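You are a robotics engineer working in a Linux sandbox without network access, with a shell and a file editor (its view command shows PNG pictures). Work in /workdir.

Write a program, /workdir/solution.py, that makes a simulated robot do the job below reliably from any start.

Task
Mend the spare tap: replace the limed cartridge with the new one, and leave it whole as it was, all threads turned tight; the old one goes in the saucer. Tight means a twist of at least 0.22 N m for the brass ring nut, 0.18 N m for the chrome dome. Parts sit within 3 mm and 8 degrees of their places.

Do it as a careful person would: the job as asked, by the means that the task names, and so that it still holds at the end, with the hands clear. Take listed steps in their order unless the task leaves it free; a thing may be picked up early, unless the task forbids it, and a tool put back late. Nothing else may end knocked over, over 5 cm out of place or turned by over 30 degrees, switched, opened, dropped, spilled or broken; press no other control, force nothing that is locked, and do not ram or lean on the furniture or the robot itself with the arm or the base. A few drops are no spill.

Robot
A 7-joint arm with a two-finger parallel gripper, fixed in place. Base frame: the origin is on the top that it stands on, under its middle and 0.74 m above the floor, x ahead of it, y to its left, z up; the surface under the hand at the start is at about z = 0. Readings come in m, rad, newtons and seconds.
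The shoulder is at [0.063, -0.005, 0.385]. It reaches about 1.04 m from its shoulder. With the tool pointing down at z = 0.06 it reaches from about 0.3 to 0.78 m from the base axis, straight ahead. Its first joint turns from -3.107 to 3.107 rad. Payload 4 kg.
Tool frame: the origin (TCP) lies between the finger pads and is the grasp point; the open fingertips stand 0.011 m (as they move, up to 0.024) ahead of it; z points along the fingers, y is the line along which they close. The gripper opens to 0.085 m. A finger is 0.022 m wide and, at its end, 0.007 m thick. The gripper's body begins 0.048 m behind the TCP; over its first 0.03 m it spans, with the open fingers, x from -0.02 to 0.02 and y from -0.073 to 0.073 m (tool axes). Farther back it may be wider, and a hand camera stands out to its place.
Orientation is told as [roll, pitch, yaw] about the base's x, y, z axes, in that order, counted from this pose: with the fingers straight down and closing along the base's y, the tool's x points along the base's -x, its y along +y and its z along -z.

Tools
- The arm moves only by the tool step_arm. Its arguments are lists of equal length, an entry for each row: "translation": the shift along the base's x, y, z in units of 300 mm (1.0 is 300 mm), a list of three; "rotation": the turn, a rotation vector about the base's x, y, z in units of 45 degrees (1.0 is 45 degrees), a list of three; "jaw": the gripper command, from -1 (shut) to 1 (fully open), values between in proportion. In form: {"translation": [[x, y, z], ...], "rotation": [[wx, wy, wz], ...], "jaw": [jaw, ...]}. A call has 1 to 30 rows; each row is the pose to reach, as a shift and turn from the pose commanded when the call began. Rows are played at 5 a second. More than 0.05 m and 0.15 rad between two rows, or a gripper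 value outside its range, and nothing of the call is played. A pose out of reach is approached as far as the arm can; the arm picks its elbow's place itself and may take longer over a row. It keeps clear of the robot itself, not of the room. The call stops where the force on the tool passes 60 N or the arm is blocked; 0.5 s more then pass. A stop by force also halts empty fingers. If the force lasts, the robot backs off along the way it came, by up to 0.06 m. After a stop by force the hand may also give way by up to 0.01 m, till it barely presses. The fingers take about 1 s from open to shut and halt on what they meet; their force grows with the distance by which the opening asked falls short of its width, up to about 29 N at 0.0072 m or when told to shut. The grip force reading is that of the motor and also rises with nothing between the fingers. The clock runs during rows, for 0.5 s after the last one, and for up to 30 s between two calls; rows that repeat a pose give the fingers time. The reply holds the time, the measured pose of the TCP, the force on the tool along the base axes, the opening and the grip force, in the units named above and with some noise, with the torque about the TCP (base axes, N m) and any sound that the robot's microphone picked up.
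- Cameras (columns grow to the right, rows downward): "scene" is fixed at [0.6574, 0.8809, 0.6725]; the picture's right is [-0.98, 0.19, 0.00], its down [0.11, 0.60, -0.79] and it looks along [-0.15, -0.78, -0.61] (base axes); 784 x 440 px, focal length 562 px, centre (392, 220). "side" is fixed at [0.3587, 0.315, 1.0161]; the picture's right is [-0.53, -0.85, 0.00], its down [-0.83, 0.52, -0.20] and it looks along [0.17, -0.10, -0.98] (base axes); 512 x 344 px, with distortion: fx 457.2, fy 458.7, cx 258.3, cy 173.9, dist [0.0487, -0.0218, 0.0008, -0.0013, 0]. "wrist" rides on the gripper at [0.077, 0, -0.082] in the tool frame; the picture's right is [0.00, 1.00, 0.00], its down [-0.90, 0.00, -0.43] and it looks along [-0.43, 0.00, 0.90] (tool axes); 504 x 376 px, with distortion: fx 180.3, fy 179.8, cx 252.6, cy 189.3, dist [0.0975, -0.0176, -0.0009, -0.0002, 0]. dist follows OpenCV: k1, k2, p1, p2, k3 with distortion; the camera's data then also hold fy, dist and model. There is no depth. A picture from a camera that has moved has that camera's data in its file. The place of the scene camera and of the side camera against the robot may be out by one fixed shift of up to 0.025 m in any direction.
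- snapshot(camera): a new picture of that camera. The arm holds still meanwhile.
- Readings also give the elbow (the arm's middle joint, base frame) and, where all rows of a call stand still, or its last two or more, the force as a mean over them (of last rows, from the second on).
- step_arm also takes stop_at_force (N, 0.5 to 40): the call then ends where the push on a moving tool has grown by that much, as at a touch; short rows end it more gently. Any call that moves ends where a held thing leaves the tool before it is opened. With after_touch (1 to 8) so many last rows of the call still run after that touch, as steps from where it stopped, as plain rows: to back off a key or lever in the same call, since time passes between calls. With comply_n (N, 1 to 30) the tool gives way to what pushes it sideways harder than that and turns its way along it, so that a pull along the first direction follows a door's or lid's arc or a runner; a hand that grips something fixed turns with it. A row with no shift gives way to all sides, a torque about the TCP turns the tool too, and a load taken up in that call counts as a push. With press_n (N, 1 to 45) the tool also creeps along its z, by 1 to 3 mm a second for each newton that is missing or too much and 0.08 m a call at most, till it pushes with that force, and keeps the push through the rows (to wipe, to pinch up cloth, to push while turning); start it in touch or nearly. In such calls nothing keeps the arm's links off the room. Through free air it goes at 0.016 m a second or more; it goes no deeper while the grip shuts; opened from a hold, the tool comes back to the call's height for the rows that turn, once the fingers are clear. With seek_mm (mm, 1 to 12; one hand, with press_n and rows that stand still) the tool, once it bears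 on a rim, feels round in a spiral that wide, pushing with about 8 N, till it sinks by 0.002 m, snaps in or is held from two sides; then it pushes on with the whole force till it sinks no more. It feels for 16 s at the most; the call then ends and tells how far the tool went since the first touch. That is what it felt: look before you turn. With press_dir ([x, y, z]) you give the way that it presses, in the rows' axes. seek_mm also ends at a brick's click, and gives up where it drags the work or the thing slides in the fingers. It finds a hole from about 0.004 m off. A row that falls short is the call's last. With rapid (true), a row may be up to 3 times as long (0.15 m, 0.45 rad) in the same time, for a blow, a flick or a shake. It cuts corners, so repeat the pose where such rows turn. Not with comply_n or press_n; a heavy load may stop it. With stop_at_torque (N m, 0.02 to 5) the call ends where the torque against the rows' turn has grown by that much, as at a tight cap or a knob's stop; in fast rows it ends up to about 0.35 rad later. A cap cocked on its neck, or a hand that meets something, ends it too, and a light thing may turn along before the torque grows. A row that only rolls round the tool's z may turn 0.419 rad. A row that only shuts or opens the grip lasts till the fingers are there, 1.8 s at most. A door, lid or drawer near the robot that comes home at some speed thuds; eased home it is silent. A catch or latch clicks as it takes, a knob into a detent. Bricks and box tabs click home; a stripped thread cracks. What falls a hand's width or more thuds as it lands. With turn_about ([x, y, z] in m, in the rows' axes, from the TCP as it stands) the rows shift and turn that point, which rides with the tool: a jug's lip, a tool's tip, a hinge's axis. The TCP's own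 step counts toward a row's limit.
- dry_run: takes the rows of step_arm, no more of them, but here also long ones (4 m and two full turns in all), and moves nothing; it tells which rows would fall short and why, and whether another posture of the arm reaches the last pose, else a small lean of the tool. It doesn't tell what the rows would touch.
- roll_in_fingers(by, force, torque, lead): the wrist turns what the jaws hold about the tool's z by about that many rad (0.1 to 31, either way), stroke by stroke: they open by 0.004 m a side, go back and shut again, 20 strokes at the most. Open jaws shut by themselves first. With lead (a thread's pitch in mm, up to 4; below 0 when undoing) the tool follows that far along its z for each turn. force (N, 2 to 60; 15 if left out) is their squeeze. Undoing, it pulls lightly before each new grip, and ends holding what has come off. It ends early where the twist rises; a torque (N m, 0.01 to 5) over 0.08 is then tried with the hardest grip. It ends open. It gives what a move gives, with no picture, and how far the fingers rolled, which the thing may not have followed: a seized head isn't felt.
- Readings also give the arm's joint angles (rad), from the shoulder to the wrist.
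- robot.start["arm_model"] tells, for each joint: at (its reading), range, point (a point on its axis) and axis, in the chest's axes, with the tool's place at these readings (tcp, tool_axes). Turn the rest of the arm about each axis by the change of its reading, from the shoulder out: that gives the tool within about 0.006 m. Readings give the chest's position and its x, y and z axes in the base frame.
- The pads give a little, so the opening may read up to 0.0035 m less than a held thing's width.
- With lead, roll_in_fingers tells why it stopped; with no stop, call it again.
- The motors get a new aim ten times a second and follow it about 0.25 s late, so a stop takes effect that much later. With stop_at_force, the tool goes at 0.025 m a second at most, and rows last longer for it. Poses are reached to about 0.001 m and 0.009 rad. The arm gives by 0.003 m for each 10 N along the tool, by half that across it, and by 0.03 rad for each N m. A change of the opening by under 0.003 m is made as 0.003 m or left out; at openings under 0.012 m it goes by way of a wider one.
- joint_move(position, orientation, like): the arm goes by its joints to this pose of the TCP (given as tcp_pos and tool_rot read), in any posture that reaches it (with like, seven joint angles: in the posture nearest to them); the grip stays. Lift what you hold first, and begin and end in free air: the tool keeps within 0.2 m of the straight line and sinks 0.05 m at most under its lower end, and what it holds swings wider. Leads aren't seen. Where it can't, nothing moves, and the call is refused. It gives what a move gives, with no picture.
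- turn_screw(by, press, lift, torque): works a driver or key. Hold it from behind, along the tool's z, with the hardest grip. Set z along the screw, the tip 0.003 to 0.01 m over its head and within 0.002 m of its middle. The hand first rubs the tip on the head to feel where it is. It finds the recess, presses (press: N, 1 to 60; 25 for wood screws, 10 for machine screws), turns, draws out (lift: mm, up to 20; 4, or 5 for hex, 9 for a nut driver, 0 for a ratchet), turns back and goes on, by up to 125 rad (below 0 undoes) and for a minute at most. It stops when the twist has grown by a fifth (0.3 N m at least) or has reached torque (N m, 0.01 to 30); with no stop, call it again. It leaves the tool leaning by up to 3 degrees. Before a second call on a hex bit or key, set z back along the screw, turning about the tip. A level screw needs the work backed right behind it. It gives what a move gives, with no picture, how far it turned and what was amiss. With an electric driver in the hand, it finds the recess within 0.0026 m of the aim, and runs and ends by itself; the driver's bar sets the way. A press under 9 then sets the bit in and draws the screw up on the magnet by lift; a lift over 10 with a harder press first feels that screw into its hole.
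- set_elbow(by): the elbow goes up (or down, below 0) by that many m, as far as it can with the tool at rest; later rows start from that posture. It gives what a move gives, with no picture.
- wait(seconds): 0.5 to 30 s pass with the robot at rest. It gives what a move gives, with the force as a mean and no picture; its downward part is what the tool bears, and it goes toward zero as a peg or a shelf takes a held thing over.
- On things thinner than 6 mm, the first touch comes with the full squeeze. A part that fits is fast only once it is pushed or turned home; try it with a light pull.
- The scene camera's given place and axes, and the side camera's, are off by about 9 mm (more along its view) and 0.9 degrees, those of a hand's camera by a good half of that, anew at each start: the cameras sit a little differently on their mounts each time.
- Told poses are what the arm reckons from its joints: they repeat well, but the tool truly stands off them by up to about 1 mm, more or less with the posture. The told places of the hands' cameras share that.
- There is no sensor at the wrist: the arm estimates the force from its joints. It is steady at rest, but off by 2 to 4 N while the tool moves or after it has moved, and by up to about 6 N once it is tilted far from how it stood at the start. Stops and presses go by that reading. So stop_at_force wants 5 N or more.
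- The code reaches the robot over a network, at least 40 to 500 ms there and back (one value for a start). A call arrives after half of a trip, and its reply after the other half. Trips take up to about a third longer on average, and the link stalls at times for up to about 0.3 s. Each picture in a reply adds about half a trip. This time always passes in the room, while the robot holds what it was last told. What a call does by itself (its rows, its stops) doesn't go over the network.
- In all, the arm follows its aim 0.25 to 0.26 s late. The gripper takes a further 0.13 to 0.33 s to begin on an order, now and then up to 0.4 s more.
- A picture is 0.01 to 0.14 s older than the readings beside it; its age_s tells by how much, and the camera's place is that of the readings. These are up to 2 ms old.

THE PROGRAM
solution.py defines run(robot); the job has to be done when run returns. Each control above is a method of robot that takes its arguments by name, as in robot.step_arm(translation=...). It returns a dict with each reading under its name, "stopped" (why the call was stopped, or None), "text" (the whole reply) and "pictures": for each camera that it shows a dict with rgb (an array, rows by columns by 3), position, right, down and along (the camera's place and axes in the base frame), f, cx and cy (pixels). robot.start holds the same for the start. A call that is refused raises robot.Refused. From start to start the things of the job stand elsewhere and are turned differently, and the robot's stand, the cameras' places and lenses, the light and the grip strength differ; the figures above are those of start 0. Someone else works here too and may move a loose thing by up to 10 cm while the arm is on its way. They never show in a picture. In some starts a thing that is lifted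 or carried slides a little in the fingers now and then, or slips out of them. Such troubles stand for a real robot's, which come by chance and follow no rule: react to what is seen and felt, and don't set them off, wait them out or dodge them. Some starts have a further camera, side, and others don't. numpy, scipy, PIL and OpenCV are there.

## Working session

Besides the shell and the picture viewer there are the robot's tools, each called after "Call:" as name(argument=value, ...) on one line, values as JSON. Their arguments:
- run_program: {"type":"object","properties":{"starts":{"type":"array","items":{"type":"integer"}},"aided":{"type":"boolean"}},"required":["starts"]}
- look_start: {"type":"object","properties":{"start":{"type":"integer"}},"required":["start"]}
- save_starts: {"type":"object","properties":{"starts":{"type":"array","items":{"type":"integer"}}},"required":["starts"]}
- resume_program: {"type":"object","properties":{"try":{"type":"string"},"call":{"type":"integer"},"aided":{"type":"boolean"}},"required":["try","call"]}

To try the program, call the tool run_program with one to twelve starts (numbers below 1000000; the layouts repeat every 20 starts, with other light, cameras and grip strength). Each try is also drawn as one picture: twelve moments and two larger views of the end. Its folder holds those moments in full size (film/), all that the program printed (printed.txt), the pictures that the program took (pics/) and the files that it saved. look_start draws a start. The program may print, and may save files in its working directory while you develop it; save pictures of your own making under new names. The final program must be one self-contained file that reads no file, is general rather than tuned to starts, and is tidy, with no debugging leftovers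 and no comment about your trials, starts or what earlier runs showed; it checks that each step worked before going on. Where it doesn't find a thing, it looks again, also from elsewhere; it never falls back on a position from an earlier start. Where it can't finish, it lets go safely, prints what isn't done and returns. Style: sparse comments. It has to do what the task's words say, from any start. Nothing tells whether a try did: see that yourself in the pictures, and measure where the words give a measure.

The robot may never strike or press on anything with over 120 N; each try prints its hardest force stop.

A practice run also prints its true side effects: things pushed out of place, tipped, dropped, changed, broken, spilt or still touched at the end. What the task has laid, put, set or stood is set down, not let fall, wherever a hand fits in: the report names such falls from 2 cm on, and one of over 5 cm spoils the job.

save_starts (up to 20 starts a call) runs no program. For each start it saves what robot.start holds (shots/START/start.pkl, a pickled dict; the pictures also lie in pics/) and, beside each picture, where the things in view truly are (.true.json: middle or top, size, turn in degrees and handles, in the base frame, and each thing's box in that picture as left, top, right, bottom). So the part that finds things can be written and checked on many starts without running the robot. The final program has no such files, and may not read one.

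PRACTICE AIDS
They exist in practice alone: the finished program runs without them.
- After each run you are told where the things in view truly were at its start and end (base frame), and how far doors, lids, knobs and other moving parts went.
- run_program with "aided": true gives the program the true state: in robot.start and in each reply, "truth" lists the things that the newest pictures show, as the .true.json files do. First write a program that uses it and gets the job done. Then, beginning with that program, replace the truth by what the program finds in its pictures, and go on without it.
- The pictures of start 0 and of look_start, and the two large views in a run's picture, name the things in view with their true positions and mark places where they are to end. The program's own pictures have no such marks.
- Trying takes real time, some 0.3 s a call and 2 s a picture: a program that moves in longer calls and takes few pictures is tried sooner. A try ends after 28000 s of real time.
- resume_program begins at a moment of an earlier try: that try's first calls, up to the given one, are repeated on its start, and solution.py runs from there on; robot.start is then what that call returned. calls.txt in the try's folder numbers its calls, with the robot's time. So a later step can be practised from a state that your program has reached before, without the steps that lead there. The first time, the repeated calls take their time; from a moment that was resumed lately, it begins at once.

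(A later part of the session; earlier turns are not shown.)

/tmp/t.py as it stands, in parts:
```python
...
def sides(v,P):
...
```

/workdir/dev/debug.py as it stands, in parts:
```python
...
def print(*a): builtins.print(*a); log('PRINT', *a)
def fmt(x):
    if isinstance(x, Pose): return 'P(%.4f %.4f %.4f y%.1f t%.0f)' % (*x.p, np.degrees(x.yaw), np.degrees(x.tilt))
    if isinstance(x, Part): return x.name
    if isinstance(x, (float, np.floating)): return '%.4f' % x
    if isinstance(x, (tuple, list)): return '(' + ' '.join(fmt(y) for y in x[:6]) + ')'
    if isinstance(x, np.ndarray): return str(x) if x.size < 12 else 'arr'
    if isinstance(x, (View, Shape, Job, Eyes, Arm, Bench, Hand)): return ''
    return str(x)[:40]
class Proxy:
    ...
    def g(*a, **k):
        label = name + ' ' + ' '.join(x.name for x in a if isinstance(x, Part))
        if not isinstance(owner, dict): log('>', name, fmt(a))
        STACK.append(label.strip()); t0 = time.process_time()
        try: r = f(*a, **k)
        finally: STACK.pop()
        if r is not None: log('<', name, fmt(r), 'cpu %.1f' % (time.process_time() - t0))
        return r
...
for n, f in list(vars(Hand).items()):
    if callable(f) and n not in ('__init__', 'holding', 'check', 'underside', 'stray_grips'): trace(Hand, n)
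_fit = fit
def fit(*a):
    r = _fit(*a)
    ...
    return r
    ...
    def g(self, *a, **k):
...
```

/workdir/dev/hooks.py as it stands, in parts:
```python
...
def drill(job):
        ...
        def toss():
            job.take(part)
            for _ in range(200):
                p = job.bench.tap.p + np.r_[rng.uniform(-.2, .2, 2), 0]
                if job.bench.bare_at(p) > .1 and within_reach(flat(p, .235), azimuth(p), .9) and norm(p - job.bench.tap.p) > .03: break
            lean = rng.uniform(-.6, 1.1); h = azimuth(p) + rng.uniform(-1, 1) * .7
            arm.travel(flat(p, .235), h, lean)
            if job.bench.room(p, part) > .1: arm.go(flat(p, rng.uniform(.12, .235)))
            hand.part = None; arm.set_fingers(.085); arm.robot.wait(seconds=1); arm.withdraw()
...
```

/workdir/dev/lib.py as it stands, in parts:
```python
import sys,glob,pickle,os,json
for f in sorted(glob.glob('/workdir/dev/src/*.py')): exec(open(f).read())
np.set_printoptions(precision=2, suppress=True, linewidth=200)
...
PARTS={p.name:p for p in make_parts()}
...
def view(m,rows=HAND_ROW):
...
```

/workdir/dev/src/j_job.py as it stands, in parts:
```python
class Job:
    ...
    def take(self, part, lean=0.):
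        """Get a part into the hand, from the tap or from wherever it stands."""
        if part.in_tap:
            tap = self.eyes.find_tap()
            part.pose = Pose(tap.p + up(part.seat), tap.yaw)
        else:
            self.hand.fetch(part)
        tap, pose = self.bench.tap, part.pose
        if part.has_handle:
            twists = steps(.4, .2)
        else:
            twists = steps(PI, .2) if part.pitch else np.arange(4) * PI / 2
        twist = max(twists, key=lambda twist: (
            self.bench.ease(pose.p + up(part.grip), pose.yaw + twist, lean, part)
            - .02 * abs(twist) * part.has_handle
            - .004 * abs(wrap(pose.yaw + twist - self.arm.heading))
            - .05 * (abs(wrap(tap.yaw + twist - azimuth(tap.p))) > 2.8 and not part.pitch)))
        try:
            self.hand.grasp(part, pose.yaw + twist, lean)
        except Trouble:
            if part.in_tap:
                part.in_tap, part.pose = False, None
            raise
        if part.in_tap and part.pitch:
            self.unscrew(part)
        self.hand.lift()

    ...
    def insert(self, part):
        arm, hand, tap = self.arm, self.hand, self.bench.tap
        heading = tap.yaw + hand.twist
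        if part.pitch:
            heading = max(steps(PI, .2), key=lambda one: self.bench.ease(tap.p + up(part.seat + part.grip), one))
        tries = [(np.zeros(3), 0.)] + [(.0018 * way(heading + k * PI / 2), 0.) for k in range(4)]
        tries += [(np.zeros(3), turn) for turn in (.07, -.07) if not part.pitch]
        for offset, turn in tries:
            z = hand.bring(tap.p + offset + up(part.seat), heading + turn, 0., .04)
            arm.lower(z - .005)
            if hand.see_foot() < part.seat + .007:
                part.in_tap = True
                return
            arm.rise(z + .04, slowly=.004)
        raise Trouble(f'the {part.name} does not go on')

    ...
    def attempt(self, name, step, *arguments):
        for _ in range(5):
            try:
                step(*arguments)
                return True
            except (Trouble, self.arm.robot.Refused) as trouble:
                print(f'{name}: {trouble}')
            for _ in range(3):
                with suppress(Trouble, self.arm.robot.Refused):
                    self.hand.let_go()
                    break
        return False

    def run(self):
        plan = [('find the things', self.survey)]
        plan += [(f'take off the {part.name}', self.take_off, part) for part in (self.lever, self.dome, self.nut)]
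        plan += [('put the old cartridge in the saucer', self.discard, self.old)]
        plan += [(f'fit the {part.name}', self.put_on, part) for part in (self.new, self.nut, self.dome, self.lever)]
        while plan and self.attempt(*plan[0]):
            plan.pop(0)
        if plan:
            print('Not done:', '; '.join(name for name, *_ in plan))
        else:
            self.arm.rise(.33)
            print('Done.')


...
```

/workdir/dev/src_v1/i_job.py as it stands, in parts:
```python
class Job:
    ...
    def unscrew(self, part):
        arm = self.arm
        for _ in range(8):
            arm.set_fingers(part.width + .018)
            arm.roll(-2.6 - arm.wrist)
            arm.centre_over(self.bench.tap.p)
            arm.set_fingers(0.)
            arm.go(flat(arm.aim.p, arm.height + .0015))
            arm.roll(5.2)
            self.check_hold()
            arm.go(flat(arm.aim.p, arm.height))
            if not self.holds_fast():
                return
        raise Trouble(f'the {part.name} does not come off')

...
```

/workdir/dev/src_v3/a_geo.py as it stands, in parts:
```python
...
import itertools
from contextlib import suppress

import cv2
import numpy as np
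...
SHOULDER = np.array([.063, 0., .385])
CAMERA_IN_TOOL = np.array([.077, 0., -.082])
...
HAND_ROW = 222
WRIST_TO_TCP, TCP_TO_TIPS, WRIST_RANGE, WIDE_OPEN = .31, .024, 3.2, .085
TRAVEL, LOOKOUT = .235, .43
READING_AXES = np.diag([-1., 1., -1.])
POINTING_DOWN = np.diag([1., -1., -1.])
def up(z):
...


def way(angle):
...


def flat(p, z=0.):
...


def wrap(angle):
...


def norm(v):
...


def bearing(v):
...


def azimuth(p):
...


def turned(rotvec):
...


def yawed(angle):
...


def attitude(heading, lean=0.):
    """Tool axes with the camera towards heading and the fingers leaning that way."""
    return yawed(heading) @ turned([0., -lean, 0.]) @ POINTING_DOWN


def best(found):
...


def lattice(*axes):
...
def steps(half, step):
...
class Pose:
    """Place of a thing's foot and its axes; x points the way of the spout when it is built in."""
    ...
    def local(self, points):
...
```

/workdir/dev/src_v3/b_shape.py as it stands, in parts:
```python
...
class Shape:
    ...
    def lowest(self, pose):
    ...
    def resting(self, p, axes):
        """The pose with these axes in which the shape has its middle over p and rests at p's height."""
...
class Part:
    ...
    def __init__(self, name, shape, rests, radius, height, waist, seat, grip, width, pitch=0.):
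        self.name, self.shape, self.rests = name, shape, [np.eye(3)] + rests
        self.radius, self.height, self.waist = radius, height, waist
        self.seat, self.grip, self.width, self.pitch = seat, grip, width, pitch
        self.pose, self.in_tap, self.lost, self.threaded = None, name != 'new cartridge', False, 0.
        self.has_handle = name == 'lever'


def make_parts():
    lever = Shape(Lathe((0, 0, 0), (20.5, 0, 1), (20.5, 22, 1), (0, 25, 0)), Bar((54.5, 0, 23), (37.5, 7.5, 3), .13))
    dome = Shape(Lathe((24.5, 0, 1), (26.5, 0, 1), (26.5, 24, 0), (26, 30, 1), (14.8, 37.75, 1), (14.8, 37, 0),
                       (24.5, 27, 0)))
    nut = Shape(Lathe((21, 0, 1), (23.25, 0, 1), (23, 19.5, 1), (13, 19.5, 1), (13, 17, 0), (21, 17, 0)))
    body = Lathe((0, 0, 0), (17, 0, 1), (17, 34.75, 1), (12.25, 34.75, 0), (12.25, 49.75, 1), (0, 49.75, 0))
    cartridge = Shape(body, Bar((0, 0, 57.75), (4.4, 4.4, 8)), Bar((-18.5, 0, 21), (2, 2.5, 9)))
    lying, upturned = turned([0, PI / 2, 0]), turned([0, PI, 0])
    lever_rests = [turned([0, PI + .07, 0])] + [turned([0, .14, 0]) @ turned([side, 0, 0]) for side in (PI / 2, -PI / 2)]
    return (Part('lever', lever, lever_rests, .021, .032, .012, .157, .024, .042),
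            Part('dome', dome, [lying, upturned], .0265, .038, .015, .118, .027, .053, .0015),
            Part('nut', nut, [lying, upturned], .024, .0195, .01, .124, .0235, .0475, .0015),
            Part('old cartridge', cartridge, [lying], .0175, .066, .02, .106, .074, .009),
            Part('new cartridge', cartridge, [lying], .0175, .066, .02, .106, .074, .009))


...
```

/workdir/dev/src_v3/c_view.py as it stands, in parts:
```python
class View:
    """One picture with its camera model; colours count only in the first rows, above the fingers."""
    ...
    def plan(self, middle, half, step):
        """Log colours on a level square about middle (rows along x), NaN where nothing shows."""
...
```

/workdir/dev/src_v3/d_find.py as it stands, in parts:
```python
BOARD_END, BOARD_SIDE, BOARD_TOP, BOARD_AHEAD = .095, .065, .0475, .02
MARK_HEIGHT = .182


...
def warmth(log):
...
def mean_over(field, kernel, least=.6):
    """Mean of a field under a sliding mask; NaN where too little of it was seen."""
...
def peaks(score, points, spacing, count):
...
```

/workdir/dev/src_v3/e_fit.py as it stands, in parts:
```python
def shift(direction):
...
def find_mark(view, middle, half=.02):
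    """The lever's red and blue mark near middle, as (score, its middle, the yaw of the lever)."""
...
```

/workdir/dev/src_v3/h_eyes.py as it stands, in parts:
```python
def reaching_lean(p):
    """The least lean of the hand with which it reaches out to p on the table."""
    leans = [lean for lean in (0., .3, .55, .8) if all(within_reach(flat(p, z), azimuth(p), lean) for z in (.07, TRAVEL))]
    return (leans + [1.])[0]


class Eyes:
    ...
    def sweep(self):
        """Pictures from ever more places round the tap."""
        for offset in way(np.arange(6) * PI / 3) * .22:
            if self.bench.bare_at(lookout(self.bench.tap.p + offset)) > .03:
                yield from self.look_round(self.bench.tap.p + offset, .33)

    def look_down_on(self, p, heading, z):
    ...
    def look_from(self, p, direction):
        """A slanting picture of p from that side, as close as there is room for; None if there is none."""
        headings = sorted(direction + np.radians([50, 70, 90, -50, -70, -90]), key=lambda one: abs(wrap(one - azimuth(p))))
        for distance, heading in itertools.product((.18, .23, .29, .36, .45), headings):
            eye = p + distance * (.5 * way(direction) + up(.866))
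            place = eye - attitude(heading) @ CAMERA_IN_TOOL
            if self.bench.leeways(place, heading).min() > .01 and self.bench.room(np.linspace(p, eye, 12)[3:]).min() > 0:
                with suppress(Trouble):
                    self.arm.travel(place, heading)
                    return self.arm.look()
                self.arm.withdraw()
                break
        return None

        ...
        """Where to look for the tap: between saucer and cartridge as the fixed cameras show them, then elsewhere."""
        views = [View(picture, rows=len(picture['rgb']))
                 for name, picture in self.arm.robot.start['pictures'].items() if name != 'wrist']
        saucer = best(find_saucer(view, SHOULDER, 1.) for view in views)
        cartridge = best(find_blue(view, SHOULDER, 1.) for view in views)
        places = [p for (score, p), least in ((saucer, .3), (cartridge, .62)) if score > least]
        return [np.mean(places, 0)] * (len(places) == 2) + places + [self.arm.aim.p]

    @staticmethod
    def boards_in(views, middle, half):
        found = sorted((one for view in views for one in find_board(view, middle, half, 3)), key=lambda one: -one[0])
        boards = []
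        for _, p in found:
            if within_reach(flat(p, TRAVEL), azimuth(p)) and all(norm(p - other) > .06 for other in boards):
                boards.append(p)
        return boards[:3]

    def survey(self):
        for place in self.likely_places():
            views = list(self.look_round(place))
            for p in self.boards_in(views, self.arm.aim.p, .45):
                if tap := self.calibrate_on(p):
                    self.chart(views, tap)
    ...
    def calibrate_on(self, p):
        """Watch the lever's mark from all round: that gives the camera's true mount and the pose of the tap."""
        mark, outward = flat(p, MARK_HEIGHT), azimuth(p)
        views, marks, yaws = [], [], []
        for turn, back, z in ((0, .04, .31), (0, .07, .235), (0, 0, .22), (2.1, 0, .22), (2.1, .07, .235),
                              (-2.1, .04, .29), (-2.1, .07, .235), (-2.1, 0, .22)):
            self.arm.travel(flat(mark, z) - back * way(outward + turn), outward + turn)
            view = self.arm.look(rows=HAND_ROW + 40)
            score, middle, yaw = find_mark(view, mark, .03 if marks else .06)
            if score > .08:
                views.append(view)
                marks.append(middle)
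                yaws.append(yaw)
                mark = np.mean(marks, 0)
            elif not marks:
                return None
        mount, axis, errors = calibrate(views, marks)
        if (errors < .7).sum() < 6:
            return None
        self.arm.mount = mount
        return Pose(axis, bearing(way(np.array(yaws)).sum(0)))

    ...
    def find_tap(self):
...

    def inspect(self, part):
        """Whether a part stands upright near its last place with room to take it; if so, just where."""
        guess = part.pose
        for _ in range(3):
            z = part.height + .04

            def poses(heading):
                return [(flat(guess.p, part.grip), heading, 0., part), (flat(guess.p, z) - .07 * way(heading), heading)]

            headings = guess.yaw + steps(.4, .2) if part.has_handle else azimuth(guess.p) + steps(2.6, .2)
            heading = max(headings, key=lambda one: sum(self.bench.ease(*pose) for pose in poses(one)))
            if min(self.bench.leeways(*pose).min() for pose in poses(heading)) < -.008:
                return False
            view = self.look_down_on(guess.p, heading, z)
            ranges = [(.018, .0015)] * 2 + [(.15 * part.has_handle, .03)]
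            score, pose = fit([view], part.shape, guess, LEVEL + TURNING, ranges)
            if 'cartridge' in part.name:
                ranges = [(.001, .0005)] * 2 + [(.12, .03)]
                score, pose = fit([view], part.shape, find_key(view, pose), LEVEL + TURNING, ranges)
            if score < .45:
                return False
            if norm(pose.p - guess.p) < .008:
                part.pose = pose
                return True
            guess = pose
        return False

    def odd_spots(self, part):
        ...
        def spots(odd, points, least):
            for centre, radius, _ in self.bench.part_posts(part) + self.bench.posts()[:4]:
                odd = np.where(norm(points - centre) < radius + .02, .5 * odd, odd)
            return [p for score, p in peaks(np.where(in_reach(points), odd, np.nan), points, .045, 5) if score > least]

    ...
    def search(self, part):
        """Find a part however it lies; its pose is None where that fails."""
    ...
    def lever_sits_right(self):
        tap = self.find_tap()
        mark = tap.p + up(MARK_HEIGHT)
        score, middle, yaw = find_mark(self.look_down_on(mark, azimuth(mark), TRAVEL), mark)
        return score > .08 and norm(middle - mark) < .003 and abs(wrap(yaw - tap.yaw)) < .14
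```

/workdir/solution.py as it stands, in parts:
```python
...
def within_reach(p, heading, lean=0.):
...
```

```bash
cd /workdir; python3 - <<'E'
def sub(f,a,b,n=1):
    p='/workdir/dev/src/'+f; s=open(p).read(); assert s.count(a)>=1,(f,a); open(p,'w').write(s.replace(a,b) if n==0 else s.replace(a,b,n))
sub('a_geo.py','''def attitude(heading, lean=0.):
    """Tool axes with the camera towards heading and the fingers leaning that way."""
    return yawed(heading) @ turned([0., -lean, 0.]) @ POINTING_DOWN
''','''def attitude(heading, lean=0., bank=0.):
    """Tool axes with the camera towards heading; the fingers lean that way and bank to the left of it."""
    return Rotation.from_euler('ZXY', [heading, bank, -lean]).as_matrix() @ POINTING_DOWN
''')
sub('a_geo.py','from contextlib import suppress\n','from contextlib import suppress\nfrom typing import NamedTuple\n')
sub('b_shape.py',"lever_rests, .021, .032, .012","lever_rests, .021, .025, .012")
sub('b_shape.py','''        self.pose, self.in_tap, self.lost, self.threaded = None, name != 'new cartridge', False, 0.
        self.has_handle = name == 'lever'
''','''        self.in_tap, self.has_handle = name != 'new cartridge', name == 'lever'
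        self.pose, self.stands, self.lost, self.threaded = None, not self.in_tap, False, 0.
''')
E
cat > dev/src/f_arm.py <<'E'
class Trouble(Exception):
    """A step did not work."""


class Grip(NamedTuple):
    """A pose of the hand, with the opening of its fingers."""
    p: np.ndarray
    heading: float
    lean: float = 0.
    opening: float = WIDE_OPEN
    bank: float = 0.

    @property
    def tool(self):
        return Pose(self.p, attitude(self.heading, self.lean, self.bank))

    def moved(self, p, turn):
        return self._replace(p=Pose(p, turn)(self.p), heading=self.heading + turn)

    def spare_reach(self):
        """How far inside its range the wrist stays as the hand comes down to this pose."""
        wrist = self.tool(up(-WRIST_TO_TCP)) - SHOULDER
        spans = norm([wrist, wrist + up(max(TRAVEL - self.p[2], 0.))])
        return min(spans.min() - .26, .71 - spans.max(), norm(flat(wrist)) - .19, norm(flat(self.p - SHOULDER)) - .19)

    def balls(self):
        """The hand as balls: their middles and radii."""
        y = self.opening / 2
        finger = np.array([[.006, y + .004, .018, .005], [-.006, y + .004, .018, .005], [0, y + .008, -.005, .012],
                           [0, .035 + y / 2, -.05, .02]])
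        balls = np.vstack([finger, finger * [1, -1, 1, 1], BODY_BALLS])
        return self.tool(balls[:, :3]), balls[:, 3]


def lookout(p, z=LOOKOUT):
    """The place nearest to p from which the hand can look down with any heading."""
    return flat(SHOULDER, z) + np.clip(norm(flat(p - SHOULDER)), .33, .56) * way(azimuth(p))


def tip_depth(lean):
    """How far the fingertips reach under the TCP."""
    return TCP_TO_TIPS * np.cos(lean) + .011 * abs(np.sin(lean))


class Arm:
    """Moves the tool by place, heading, lean and bank, and keeps the last readings."""

    def __init__(self, robot):
        self.robot = robot
        self.opening, self.lean, self.bank = WIDE_OPEN, 0., 0.
        self.mount, self.camera_shifts, self.heard = np.zeros(6), [], ''
        self.read(robot.start)

    def read(self, reply):
        self.reply = reply
        axes = Rotation.from_euler('xyz', reply['tool_rot']).as_matrix() @ READING_AXES
        self.tool = self.aim = Pose(reply['tcp_pos'], axes)
        self.gap = reply['finger_gap']
        self.heard += str(reply.get('heard', ''))

    @property
    def height(self):
        return self.tool.p[2]

    @property
    def heading(self):
        return bearing(self.aim.axes[:, 1]) + PI / 2

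    @property
    def wrist(self):
        """The heading counted from the arm's own direction, with the turns that the last joint has made."""
        joint = self.reply['joint angles'][6]
        return joint + wrap(self.heading - azimuth(self.aim.p) - joint)

    @property
    def elbow_aside(self):
        return (self.reply['elbow'] - SHOULDER) @ way(azimuth(self.tool(up(-WRIST_TO_TCP))) + PI / 2)

    def move_elbow(self, by):
        with suppress(self.robot.Refused):
            self.read(self.robot.set_elbow(by=by))

    def straighten(self):
        """Take the elbow-up posture, in which the wrist turns equally far both ways."""
        p, heading = self.aim.p, azimuth(self.aim.p)
        orientation = Rotation.from_matrix(attitude(heading) @ READING_AXES).as_euler('xyz')
        with suppress(self.robot.Refused):
            self.read(self.robot.joint_move(position=p.tolist(), orientation=orientation.tolist(),
                                            like=[float(heading), .4, 0., 1.4, 0., 1.3, 0.]))
            self.lean = self.bank = 0.

    def withdraw(self):
        """Go up and back to the usual posture, from wherever the hand was stopped."""
        with suppress(Trouble):
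            self.rise(TRAVEL, slowly=.003)
        with suppress(Trouble):
            self.go(lookout(self.aim.p, max(self.height, CLEAR)), lean=0., bank=0.)
        self.straighten()

    def offsets(self, rows):
        shifts = np.array([row.p - self.aim.p for row in rows])
        return shifts, Rotation.from_matrix([row.axes @ self.aim.axes.T for row in rows]).as_rotvec()

    def play(self, rows, **stops):
        """Gives False where the call was cut short. An elbow that nears the robot's mast is swung aside."""
        for _ in range(4):
            shifts, turns = self.offsets(rows)
            self.read(self.robot.step_arm(translation=(shifts / .3).tolist(), rotation=(turns / (PI / 4)).tolist(),
                                          jaw=[float(2 * self.opening / WIDE_OPEN - 1)] * len(rows), **stops))
            if "near the robot's body" not in self.reply['text']:
                break
            self.move_elbow(-.025)
            shifts, turns = self.offsets(rows)
            rows = rows[np.argmin(norm(shifts) + .3 * norm(turns)):]
        for sign in ('left the tool', 'out of reach', 'passed its limit', 'blocked'):
            if sign in self.reply['text']:
                _, self.bank, pitch = Rotation.from_matrix(self.aim.axes @ POINTING_DOWN).as_euler('ZXY')
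                self.lean = -pitch
                raise Trouble(f'the move was stopped ({sign})')
        if self.reply['stopped']:
            return False
        self.aim = rows[-1]
        return True

    def go(self, p=None, heading=None, lean=None, bank=None, turn=0., step=.04, swing=.13, rest=1, **stops):
        start, angles = self.aim.p, np.array([self.heading, self.lean, self.bank])
        p = start if p is None else p
        self.lean = self.lean if lean is None else lean
        self.bank = self.bank if bank is None else bank
        if heading is not None:
            turn = wrap(heading - angles[0])
            wrist = self.wrist + turn - wrap(azimuth(p) - azimuth(start))
            turn -= 2 * PI * np.sign(wrist) * (abs(wrist) > WRIST_RANGE)
        change = np.array([turn, self.lean - angles[1], self.bank - angles[2]])
        count = int(max(norm(p - start) / step, norm(change) / swing)) + 1
        rows = [Pose(start + share * (p - start), attitude(*(angles + share * change)))
                for share in np.r_[np.arange(1, count + 1) / count, np.ones(rest)]]
        for some in np.array_split(rows, int(max(len(rows) / 28, abs(turn) / 2.5)) + 1):
            if not self.play(list(some), **stops):
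                return False
            if count > 5 and not stops and abs(self.elbow_aside) > .18:
                self.move_elbow(.06)
        return True

    def roll(self, turn):
        self.go()
        self.go(turn=turn, swing=.2)

    def centre_over(self, p, tip=np.zeros(3)):
        """Take out the last millimetre, till the point tip of the tool stands over p."""
        for _ in range(2):
            error = flat(p - self.tool(tip))
            if norm(error) < .0006:
                break
            self.go(self.aim.p + error)

    def rise(self, z, slowly=0.):
        if slowly:
            self.go(self.aim.p + up(slowly), step=.0015, rest=0)
        if z > self.aim.p[2] + .001:
            self.go(flat(self.aim.p, z))

    def lower(self, z, force=6.):
        """Go down to z or to a touch, and tell the height; a touch counts once it is felt twice."""
        goal = flat(self.aim.p, z)
        for _ in range(4):
            before = self.height
            if self.go(goal, stop_at_force=force) or before - self.height < .001:
                break
        return self.height

    def travel(self, p, heading, lean=0.):
        """Go over everything that stands on the table, then down to p. Wide leans are made in the arm's own plane."""
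        near = norm(flat(p - self.aim.p)) < .09 and abs(wrap(heading - self.heading)) + abs(lean - self.lean) < .3
        z = max(self.aim.p[2] if near else TRAVEL, p[2])
        self.rise(z)
        if max(lean, self.lean) > .6 and not near:
            self.go(heading=azimuth(self.aim.p))
            self.go(lookout(p, CLEAR), azimuth(p), 0.)
            self.straighten()
            self.go(flat(p, z), azimuth(p), lean)
        self.go(flat(p, z), heading, lean)
        if p[2] > TRAVEL - .02:
            self.go(p) if p[2] < z else None
        elif self.lower(p[2], 8.) > p[2] + .005:
            raise Trouble('the hand met something on its way down')

    def set_fingers(self, opening):
        self.opening = min(opening, WIDE_OPEN)
        self.play([self.aim] * 3)

    def roll_in_fingers(self, **how):
        self.read(self.robot.roll_in_fingers(**how))
        self.opening = min(self.gap, WIDE_OPEN)
        return self.reply['fingers rolled']

    def look(self, rows=HAND_ROW):
        picture = self.robot.snapshot(camera='wrist')['pictures']['wrist']
        self.camera_shifts.append(View(picture).tool().p - self.tool.p)
        return View(picture, np.median(self.camera_shifts, 0), self.mount, rows)


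E
python3 - <<'E'
def sub(f,a,b,n=1):
    p='/workdir/dev/src/'+f; s=open(p).read(); assert s.count(a)>=1,(f,a); open(p,'w').write(s.replace(a,b) if n==0 else s.replace(a,b,n))
sub('f_arm.py','''        if p[2] > TRAVEL - .02:
            self.go(p) if p[2] < z else None
        elif self.lower(p[2], 8.) > p[2] + .005:
''','''        if p[2] < z - .0001 and self.lower(p[2], 8.) > p[2] + .005:
''')
sub('a_geo.py','TRAVEL, LOOKOUT = .235, .43','''BODY_BALLS = np.array([[.077, 0, -.082, .035], [0, 0, -.07, .03], [0, 0, -.12, .045], [0, 0, -.2, .055], [0, 0, -.3, .065]])
TRAVEL, CLEAR, LOOKOUT = .235, .33, .43''')
E
cat > dev/src/g_bench.py <<'E'
TAP_POSTS = np.array([[0, .03, .19], [.05, .015, .135], [.075, .015, .135], [.1, .015, .135], [.125, .015, .135],
                      [.15, .018, .135]])
HANDLE = np.array([[.04, 0., .021], [.062, 0., .024], [.084, 0., .027]])
TALLEST = .28


def past_corner(a, b):
    """Signed distance from a square corner, given those from its two sides."""
    return np.hypot(a.clip(0), b.clip(0)) + np.maximum(a, b).clip(None, 0)


class Bench:
    """What stands where: the tap, the saucer, the parts, and the bare wood round them."""
    CELL = .005
    HALF = .55

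    def __init__(self, views, tap, saucer, parts):
        self.tap, self.saucer, self.parts = tap, saucer, parts
        self.middle, self.taken = tap.p, []
        plans = [view.plan(self.middle, self.HALF, self.CELL) for view in views]
        points = plans[0][1]
        warm = np.nan_to_num([mean_over(warmth(log), np.ones((3, 3))) for log, _ in plans], nan=-1.).max(0)
        wood = warm > .6 * np.median(warm[abs(norm(points - tap.p) - .2) < .06].clip(.2))
        wood |= self.beside_board(points) < .03
        for centre, radius, _ in self.posts():
            wood |= norm(points - centre) < radius + .025
        wood = cv2.morphologyEx(wood.astype(np.uint8), cv2.MORPH_CLOSE, np.ones((3, 3), np.uint8))
        self.bare = cv2.distanceTransform(wood, cv2.DIST_L2, 5) * self.CELL

    def part_posts(self, without=None):
        """The parts that stand or lie about, as upright cylinders: (middle, radius, height)."""
        posts = []
        for part in self.parts:
            if part.pose and part is not without:
                top = part.pose(part.shape.points)[:, 2].max()
                posts += [(flat(part.pose(up(z))), part.radius, top) for z in (.01, part.height - .01)]
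                posts += [(flat(part.pose(point)), .012, top) for point in HANDLE if part.has_handle]
        return posts

    def tap_posts(self):
        return [(self.tap([x, 0, 0]), radius, height) for x, radius, height in TAP_POSTS]

    def posts(self, without=None):
        return (self.tap_posts() + self.part_posts(without) + [(self.saucer.p, .062, .022)]
                + [(p, .04, .07) for p in self.taken])

    def beside_board(self, points):
        beyond = abs(self.tap.local(points)[..., :2] - [BOARD_AHEAD, 0.]) - [BOARD_END, BOARD_SIDE]
        return past_corner(beyond[..., 0], beyond[..., 1])

    def bare_at(self, points):
        cells = np.round((points - self.middle + self.HALF)[..., :2] / self.CELL).astype(int)
        cells = cells.clip(0, len(self.bare) - 1)
        return self.bare[cells[..., 0], cells[..., 1]]

    def room(self, points, without=None):
        """How far each point is from the nearest thing; whatever isn't wood counts as a tall wall."""
        things = [(self.bare_at(points), TALLEST), (self.beside_board(points), BOARD_TOP)]
        things += [(norm((points - centre)[..., :2]) - radius, height) for centre, radius, height in self.posts(without)]
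        return np.min([past_corner(beside, points[..., 2] - height) for beside, height in things], 0)

    def leeways(self, grip, without=None):
        """The room round each ball of the hand, and for the arm; far below zero out of reach."""
        (middles, radii), spare = grip.balls(), grip.spare_reach()
        return np.r_[self.room(middles, without) - radii, .4 * spare - (spare < 0)]

    def ease(self, grip, without=None):
        """Higher for a grip that leaves the hand more room and turns the wrist less."""
        wrist = abs(wrap(grip.heading - azimuth(grip.p)))
        room = self.leeways(grip, without).clip(None, .03)
        return (room.mean() + room.min() + 3 * min(room.min(), 0) - .002 * wrist
                - .05 * (wrist + abs(grip.lean) + abs(grip.bank) > 2.8))

    def parking(self, part, grips, handle):
        """A free place near the tap and a turn that suit the grips and the way of the handle, given about the origin."""
        level = grips[0].lean > 1
        points = self.tap.p + lattice(steps(.4, .01), steps(.4, .01), [0.])
        score = self.room(points, part).clip(None, .095) - .05 * norm(points - self.tap.p)
        score -= .1 * (abs(azimuth(points)) - PI / 2).clip(0)
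        score[abs(norm((points - SHOULDER)[..., :2]) - .49 - .21 * level) > .15 - .04 * level] = np.nan
        options = []
        for merit, p in peaks(score, points, .025, 30):
            for turn in azimuth(p) + steps(.4 if level else 2.4, .4):
                merit_here = merit + sum(self.ease(grip.moved(p, turn), part) for grip in grips)
                if part.has_handle:
                    merit_here += min(self.room(Pose(p, turn + handle)(HANDLE * [1, 0, 0]), part).min(), .07)
                options.append((merit_here, p, turn))
        _, p, turn = best(options)
        if self.room(p, part) < .04:
            raise Trouble(f'there is no room for the {part.name}')
        return p, turn


E
cat > dev/src/i_hand.py <<'E'
TURNING_LEAN, TIPPING = -.45, .87


def grip_on(middle, floor, heading, lean, width):
    """The grip with the TCP as near to middle as the floor lets the fingertips come."""
    back = max(floor + tip_depth(lean) + .002 - middle[2], 0.) / np.cos(lean)
    return Grip(middle - back * attitude(heading, lean)[:, 2], heading, lean, min(width + .02, WIDE_OPEN))


def is_lying(pose):
    return abs(pose.axes[2, 2]) < .5


def carrying_grips(part):
    """All the ways to take a part as it lies."""
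    pose = part.pose
    axis, waist = bearing(pose.axes[:, 2]), pose(up(part.waist))
    if is_lying(pose):
        ways = [(pose(up(part.height / 2)), axis + PI / 2, part.height)]
        ways += [(waist, axis, 2 * part.radius)] * (not part.has_handle)
    else:
        twists = steps(.4, .2) if part.has_handle else steps(PI / 2, .26)
        ways = [(waist, pose.yaw + twist, 2 * part.radius) for twist in twists]
    if part.has_handle:
        ways += [(pose(point), pose.yaw, .002 if is_lying(pose) else .009) for point in HANDLE]
    return [grip_on(middle, part.shape.lowest(pose), heading + side, lean, width)
            for middle, heading, width in ways for side in (0, PI) for lean in (TURNING_LEAN, 0., .3, .55, .8)]


def righting_grips(part):
    """The ways to give a part a quarter turn towards upright: each a grip, and for the lever where it is tipped to."""
    pose = part.pose
    axis, waist, floor = bearing(pose.axes[:, 2]), pose(up(part.waist)), part.shape.lowest(pose)
    if is_lying(pose) and part.has_handle:
        rim, ways = flat(pose.p, floor), []
        for side in (1, -1):
            grip = grip_on(waist, floor + part.radius, axis - side * PI / 2, 0., part.height)
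            tipped = rim + turned(side * TIPPING * way(grip.heading)) @ (grip.p - rim)
            ways.append([grip, grip._replace(p=tipped, bank=side * TIPPING)])
        return ways
    if is_lying(pose):
        headings = [axis]
    else:
        headings = (pose.yaw + (np.array([.4, -.4]) if part.has_handle else steps(PI, .3))) if pose.tilt > 1 else []
    return [[grip_on(waist + .01 * way(heading), floor, heading, TURNING_LEAN, 2 * part.radius)] for heading in headings]


class Hand:
    """Takes, carries and sets down the parts; hold is the pose of the held one in the tool's frame."""

    def __init__(self, arm, eyes):
        self.arm, self.eyes = arm, eyes
        self.part = self.hold = self.width = self.lean = self.square = None
        self.tried = []

    @property
    def pose(self):
        return Pose(self.arm.tool(self.hold.p), self.arm.tool.axes @ self.hold.axes)

    @property
    def twist(self):
        """By how much the hand's heading differs from the way that the part points."""
        return -bearing(attitude(0., self.lean) @ self.hold.axes[:, 0])

    def close_on(self, part, grip, above):
        arm, p = self.arm, grip.p
        arm.opening, part.stands = grip.opening, False
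        arm.travel(flat(p, min(p[2] + above, TRAVEL)), grip.heading, grip.lean)
        arm.centre_over(p)
        if arm.lower(p[2]) > p[2] + .003:
            raise Trouble(f'the fingers met something over the {part.name}')
        arm.centre_over(p)
        tool = arm.tool
        arm.set_fingers(0.)
        if arm.gap < .002:
            raise Trouble(f'the fingers did not find the {part.name}')
        self.hold = Pose(tool.local(part.pose.p), tool.axes.T @ part.pose.axes)
        self.part, self.width, self.lean, self.square = part, arm.gap, grip.lean, False

    @staticmethod
    def upright_grip(part, heading, lean=0.):
        p = part.pose.p + up(part.grip + tip_depth(lean) - TCP_TO_TIPS)
        p -= max(TCP_TO_TIPS * np.sin(lean) - .011 * np.cos(lean), 0) * way(heading)
        return Grip(p, heading, lean, part.width + .025)

    def grasp(self, part, grip):
        self.close_on(part, grip, .038)
        if abs(self.width - part.width) > .0025:
            self.part = None
            raise Trouble(f'the fingers did not close on the {part.name}')
        self.hold.p[1], self.square = 0., not grip.lean

    def holding(self):
        return self.part and abs(self.arm.gap - self.width) < (.0025 if self.square else .4 * self.width)

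    def check(self):
        if not self.holding():
            raise Trouble(f'the {self.part.name} has left the fingers')

    def lift(self):
        arm, part = self.arm, self.part
        start = arm.aim.p
        arm.go(start + up(.009), step=.0015, rest=2)
        if part.in_tap and not (arm.height > start[2] + .005 and arm.go(start + up(.04), step=.002, stop_at_force=9)):
            arm.go(flat(start, max(start[2], arm.height - .009)), step=.003)
            raise Trouble(f'the {part.name} still holds to the tap')
        part.in_tap, part.pose = False, None
        arm.rise(TRAVEL)
        self.check()

    def see_foot(self):
        """A part may slide in the fingers: see how far it stands out now, and give the height of its lowest point."""
        arm, part = self.arm, self.part
        self.check()
        if self.square:
            self.hold.p[2] = part.grip + .007
            _, pose = fit([arm.look()], part.shape, self.pose, [shift(up(1.))], [(.011, .001)])
            self.hold.p[2] = arm.tool.local(pose.p)[2]
        return part.shape.lowest(self.pose)

    def underside(self, heading, lean):
        """From the TCP to the point under the part's waist, level with its lowest point."""
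        axes = attitude(heading, lean)
        pose = Pose(axes @ self.hold.p, axes @ self.hold.axes)
        return flat(pose(up(self.part.waist)), self.part.shape.lowest(pose))

    def bring(self, p, heading, lean, above):
        """Hold the part that high over p; gives the height of the tool with the part at p."""
        arm = self.arm
        if norm(flat(p - self.pose.p)) > .01 or lean != arm.lean:
            arm.travel(flat(p - self.underside(heading, lean), TRAVEL), heading, lean)
        self.see_foot()
        goal = p - self.underside(heading, lean)
        arm.go(goal + up(above), heading, lean)
        arm.centre_over(p, self.hold(up(self.part.waist)))
        self.check()
        return goal[2]

    def release(self):
        part, arm, pose = self.part, self.arm, self.pose
        if not part.in_tap:
            part.pose = part.shape.resting(flat(pose(part.shape.middle)), yawed(pose.yaw) if pose.tilt < .5 else pose.axes)
        self.part, part.stands = None, self.square
        arm.set_fingers(self.width + .025)
        arm.rise(0., slowly=.003)
        arm.go(arm.aim(up(-.04)), step=.01)

    def set_down(self, p, heading, lean):
        """Gives False, with the part still held, where it meets something on the way down."""
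        z = self.bring(p, heading, lean, .07)
        self.arm.lower(z - .012)
        if self.see_foot() > p[2] + (.012 if self.square else .03):
            return False
        self.release()
        return True

    def park(self, turn=0., later=()):
        """Set the part down in the open, with the hand leaning further by turn and with room for the later grips.

        These are told from the place under the part, with the hand's heading at zero.
        """
        bench, part, lean = self.eyes.bench, self.part, self.lean + turn
        for _ in range(4):
            grip = Grip(-self.underside(0., lean), 0., lean, self.width + .025)
            p, heading = bench.parking(part, [grip, grip._replace(p=grip.tool(up(-.04))), *later], -self.twist)
            if self.set_down(p, heading, lean):
                return
            bench.taken.append(p)
            self.lift()
        raise Trouble(f'there is no free place for the {part.name}')

    def tip_over(self, tipped):
        """Tip the held lever over the rim of its foot, and draw the fingers out from under it."""
        arm = self.arm
        arm.rise(arm.height + .008)
        arm.go(tipped.p + up(.008), bank=tipped.bank, swing=.08)
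        arm.lower(tipped.p[2])
        self.part = None
        arm.set_fingers(self.width + .008)
        arm.go(arm.aim.p - .04 * np.sign(tipped.bank) * way(tipped.heading + PI / 2) + up(.008), step=.004)
        arm.go(arm.aim.p + up(.06))
        arm.go(flat(arm.aim.p, TRAVEL), bank=0.)
        arm.withdraw()

    def merit(self, part, grip):
        """How easy a grip is, less what it has in common with those that were tried."""
        alike = sum(np.exp(-norm(grip.p - old.p) / .015 - norm((grip.tool.axes - old.tool.axes).ravel()))
                    for old in self.tried)
        return self.eyes.bench.ease(grip, part) - .01 * abs(grip.lean) - .05 * alike

    def rearrange(self, part):
        """Bring a part that lies badly one step nearer to standing upright in the open."""
        pose, ways = part.pose, righting_grips(part)
        merit, grips = best([(0., None)] + [(min(self.merit(part, grip) for grip in one), one) for one in ways])
        if grips and (len(grips) == 1 or part.shape.lowest(pose) < .003):
            self.tried.append(grips[0])
            self.close_on(part, grips[0], TRAVEL)
            if grips[1:]:
                self.tip_over(grips[1])
            else:
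                self.lift()
                self.park(PI / 2)
            return
        grip = max(carrying_grips(part), key=lambda one: self.merit(part, one) - .2 * norm(flat(one.p - pose.p)))
        self.tried.append(grip)
        self.close_on(part, grip, TRAVEL)
        self.lift()
        later = min(ways, key=lambda one: abs(wrap(one[0].heading - grip.heading)), default=[])
        self.park(0., [one.moved(-flat(pose(up(part.waist))), 0.).moved(np.zeros(3), -grip.heading) for one in later])

    def pick_off_tap(self, part):
        """A part that is nowhere on the table may have fallen back on to the tap, and may hang there askew."""
        tap = self.eyes.find_tap()
        least = .008 if 'cartridge' in part.name else 2 * part.radius - .004
        for z in (part.seat + min(part.grip, .06) + .003, .183):
            part.pose = Pose(tap.p + up(z - min(part.grip, .06)), tap.yaw)
            with suppress(Trouble):
                self.close_on(part, Grip(tap.p + up(z), tap.yaw), .038)
            if self.part and self.width > least:
                part.in_tap = True
                self.lift()
                self.park()
                return
            self.part = part.pose = None
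            self.let_go()
        raise Trouble(f'the {part.name} was not found')

    def fetch(self, part):
        """Have a loose part stand upright where the hand can take it, and know just where."""
        for _ in range(8):
            if part.stands and self.eyes.inspect(part):
                return
            self.eyes.search(part)
            part.stands = bool(part.pose) and part.pose.tilt < .1 and part.pose.p[2] < .003 and self.eyes.inspect(part)
            if part.stands:
                return
            if part.pose:
                self.rearrange(part)
            else:
                self.pick_off_tap(part)
        raise Trouble(f'the {part.name} does not come to stand')

    def let_go(self):
        """Put down what is still held, and get the hand clear."""
        if self.holding() and not self.part.in_tap:
            self.arm.withdraw()
            self.park()
        self.part = None
        with suppress(Trouble):
            self.arm.set_fingers(max(self.arm.opening, self.arm.gap + .02 * (not self.arm.opening)))
        self.arm.withdraw()


E
python3 - <<'E'
def sub(f,a,b,n=1):
    p='/workdir/dev/src/'+f; s=open(p).read(); assert s.count(a)>=1,(f,a); open(p,'w').write(s.replace(a,b) if n==0 else s.replace(a,b,n))
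sub('i_hand.py','''        with suppress(Trouble):
            self.arm.set_fingers(max(self.arm.opening, self.arm.gap + .02 * (not self.arm.opening)))
''','''        with suppress(Trouble):
            self.arm.set_fingers(self.arm.opening or self.arm.gap + .016)
''')
sub('h_eyes.py','''    leans = [lean for lean in (0., .3, .55, .8) if all(within_reach(flat(p, z), azimuth(p), lean) for z in (.07, TRAVEL))]
''','''    leans = [lean for lean in (0., .3, .55, .8) if Grip(flat(p, .07), azimuth(p), lean).spare_reach() > 0]
''')
sub('h_eyes.py','offset, .33)','offset, CLEAR)')
sub('h_eyes.py','''            place = eye - attitude(heading) @ CAMERA_IN_TOOL
            if self.bench.leeways(place, heading).min() > .01 and self.bench.room(np.linspace(p, eye, 12)[3:]).min() > 0:
                with suppress(Trouble):
                    self.arm.travel(place, heading)
''','''            grip = Grip(eye - attitude(heading) @ CAMERA_IN_TOOL, heading, 0., self.arm.opening)
            if self.bench.leeways(grip).min() > .01 and self.bench.room(np.linspace(p, eye, 12)[3:]).min() > 0:
                with suppress(Trouble):
                    self.arm.travel(grip.p, heading)
''')
sub('h_eyes.py','within_reach(flat(p, TRAVEL), azimuth(p)) and','Grip(flat(p, TRAVEL), azimuth(p)).spare_reach() > 0 and')
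sub('h_eyes.py','''                return [(flat(guess.p, part.grip), heading, 0., part), (flat(guess.p, z) - .07 * way(heading), heading)]
''','''                return [(Grip(flat(guess.p, part.grip), heading, 0., part.width + .025), part),
                        (Grip(flat(guess.p, z) - .07 * way(heading), heading, 0., self.arm.opening), None)]
''')
sub('h_eyes.py','for pose in poses(heading)) < -.008:','for pose in poses(heading)) < 0:')
sub('h_eyes.py','z = part.height + .04','z = part.height + .045')
sub('h_eyes.py','''            if score < .45:
                return False
''','''            if score < .45 or part.has_handle and not self.shows_mark(view, pose):
                return False
''')
sub('h_eyes.py','''    def inspect(self, part):''','''    @staticmethod
    def shows_mark(view, lever):
        mark = lever(up(MARK_HEIGHT))
        score, middle, yaw = find_mark(view, mark)
        return score > .08 and norm(middle - mark) < .003 and abs(wrap(yaw - lever.yaw)) < .2

    def inspect(self, part):''')
sub('h_eyes.py','''        mark = tap.p + up(MARK_HEIGHT)
        score, middle, yaw = find_mark(self.look_down_on(mark, azimuth(mark), TRAVEL), mark)
        return score > .08 and norm(middle - mark) < .003 and abs(wrap(yaw - tap.yaw)) < .14
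''','''        view = self.look_down_on(tap.p, azimuth(tap.p), TRAVEL)
        return self.shows_mark(view, Pose(tap(up(LEVER_SEAT)), tap.yaw), .14)
''')
sub('h_eyes.py','def shows_mark(view, lever):','def shows_mark(view, lever, turn=.3):')
sub('h_eyes.py','lever.yaw)) < .2','lever.yaw)) < turn')
sub('h_eyes.py','flat(p, MARK_HEIGHT), azimuth(p)','flat(p, LEVER_SEAT + MARK_HEIGHT), azimuth(p)')
sub('h_eyes.py','self.bench.posts()[:4]','self.bench.tap_posts()')
sub('d_find.py','MARK_HEIGHT = .182\n','')
sub('b_shape.py','def make_parts():','LEVER_SEAT, MARK_HEIGHT = .157, .025\n\n\ndef make_parts():')
sub('b_shape.py','.012, .157, .024','.012, LEVER_SEAT, .024')
sub('j_job.py','''        twist = max(twists, key=lambda twist: (
            self.bench.ease(pose.p + up(part.grip), pose.yaw + twist, lean, part)
''','''        twist = max(twists, key=lambda twist: (
            self.bench.ease(self.hand.upright_grip(part, pose.yaw + twist, lean), part)
''')
sub('j_job.py','self.hand.grasp(part, pose.yaw + twist, lean)','self.hand.grasp(part, self.hand.upright_grip(part, pose.yaw + twist, lean))')
sub('j_job.py','self.bench.ease(tap.p + up(part.seat + part.grip), one))','self.bench.ease(Grip(tap(up(part.seat + part.grip)), one)))')
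sub('j_job.py','for _ in range(5):\n            try','for _ in range(8):\n            try')
sub('j_job.py','self.arm.rise(.33)','self.arm.rise(CLEAR)')
s=open('/workdir/dev/debug.py').read()
s=s.replace("'underside', 'stray_grips')","'underside', 'merit', 'upright_grip')").replace("    if isinstance(x, Part): return x.name\n","    if isinstance(x, Part): return x.name\n    if isinstance(x, Grip): return 'G(%.4f %.4f %.4f h%.2f l%.2f o%.3f b%.2f)' % (*x.p, *x[1:])\n")
open('/workdir/dev/debug.py','w').write(s)
s=open('/workdir/dev/hooks.py').read()
s=s.replace("within_reach(flat(p, .235), azimuth(p), .9)","Grip(flat(p, .2), azimuth(p), .9).spare_reach() > 0").replace("job.bench.bare_at(p) > .1 ","job.bench.bare_at(p) > .15 ")
open('/workdir/dev/hooks.py','w').write(s)
E
dev/build.sh; cat > /tmp/b.py <<'E'
exec(open('/workdir/dev/lib.py').read())
np.set_printoptions(precision=3)
print(attitude(0,0,.3)[:,2],attitude(0,.3)[:,2], bearing(attitude(1,.4,.5)[:,1])+PI/2)
P=PARTS['lever']
for r in P.rests:
    P.pose=P.shape.resting(np.array([.5,.1,0]),yawed(.3)@r)
    print(P.pose.p,P.pose.axes[:,2],len(carrying_grips(P)))
    for w in righting_grips(P): print('  ',[(g.p,round(float(g.heading),2),g.lean,g.bank,g.tool.axes[:,2]) for g in w])
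E
python3 /tmp/b.py
```

```text
1590 solution.py
[ 0.     0.296 -0.955] [ 0.296  0.    -0.955] 1.0
[0.466 0.089 0.   ] [0. 0. 1.] 80
[0.535 0.111 0.024] [-0.067 -0.021 -0.998] 80
   [(array([0.521, 0.099, 0.028]), -2.44, -0.45, 0.0, array([ 0.333,  0.28 , -0.9  ]))]
   [(array([0.517, 0.112, 0.028]), -3.24, -0.45, 0.0, array([ 0.433, -0.043, -0.9  ]))]
[0.462 0.104 0.02 ] [ 0.296 -0.955  0.   ] 40
   [(array([0.465, 0.093, 0.047]), -2.84, 0.0, 0.0, array([ 0.,  0., -1.])), (array([0.453, 0.131, 0.039]), -2.84, 0.0, 0.87, array([ 0.226, -0.73 , -0.645]))]
   [(array([0.465, 0.093, 0.047]), 0.3, 0.0, 0.0, array([ 0.,  0., -1.])), (array([0.453, 0.131, 0.039]), 0.3, 0.0, -0.87, array([ 0.226, -0.73 , -0.645]))]
[0.471 0.075 0.02 ] [-0.296  0.955  0.   ] 40
   [(array([0.467, 0.086, 0.047]), 0.3, 0.0, 0.0, array([ 0.,  0., -1.])), (array([0.479, 0.048, 0.039]), 0.3, 0.0, 0.87, array([-0.226,  0.73 , -0.645]))]
   [(array([0.467, 0.086, 0.047]), 3.44, 0.0, 0.0, array([ 0.,  0., -1.])), (array([0.479, 0.048, 0.039]), 3.44, 0.0, -0.87, array([-0.226,  0.73 , -0.645]))]
```

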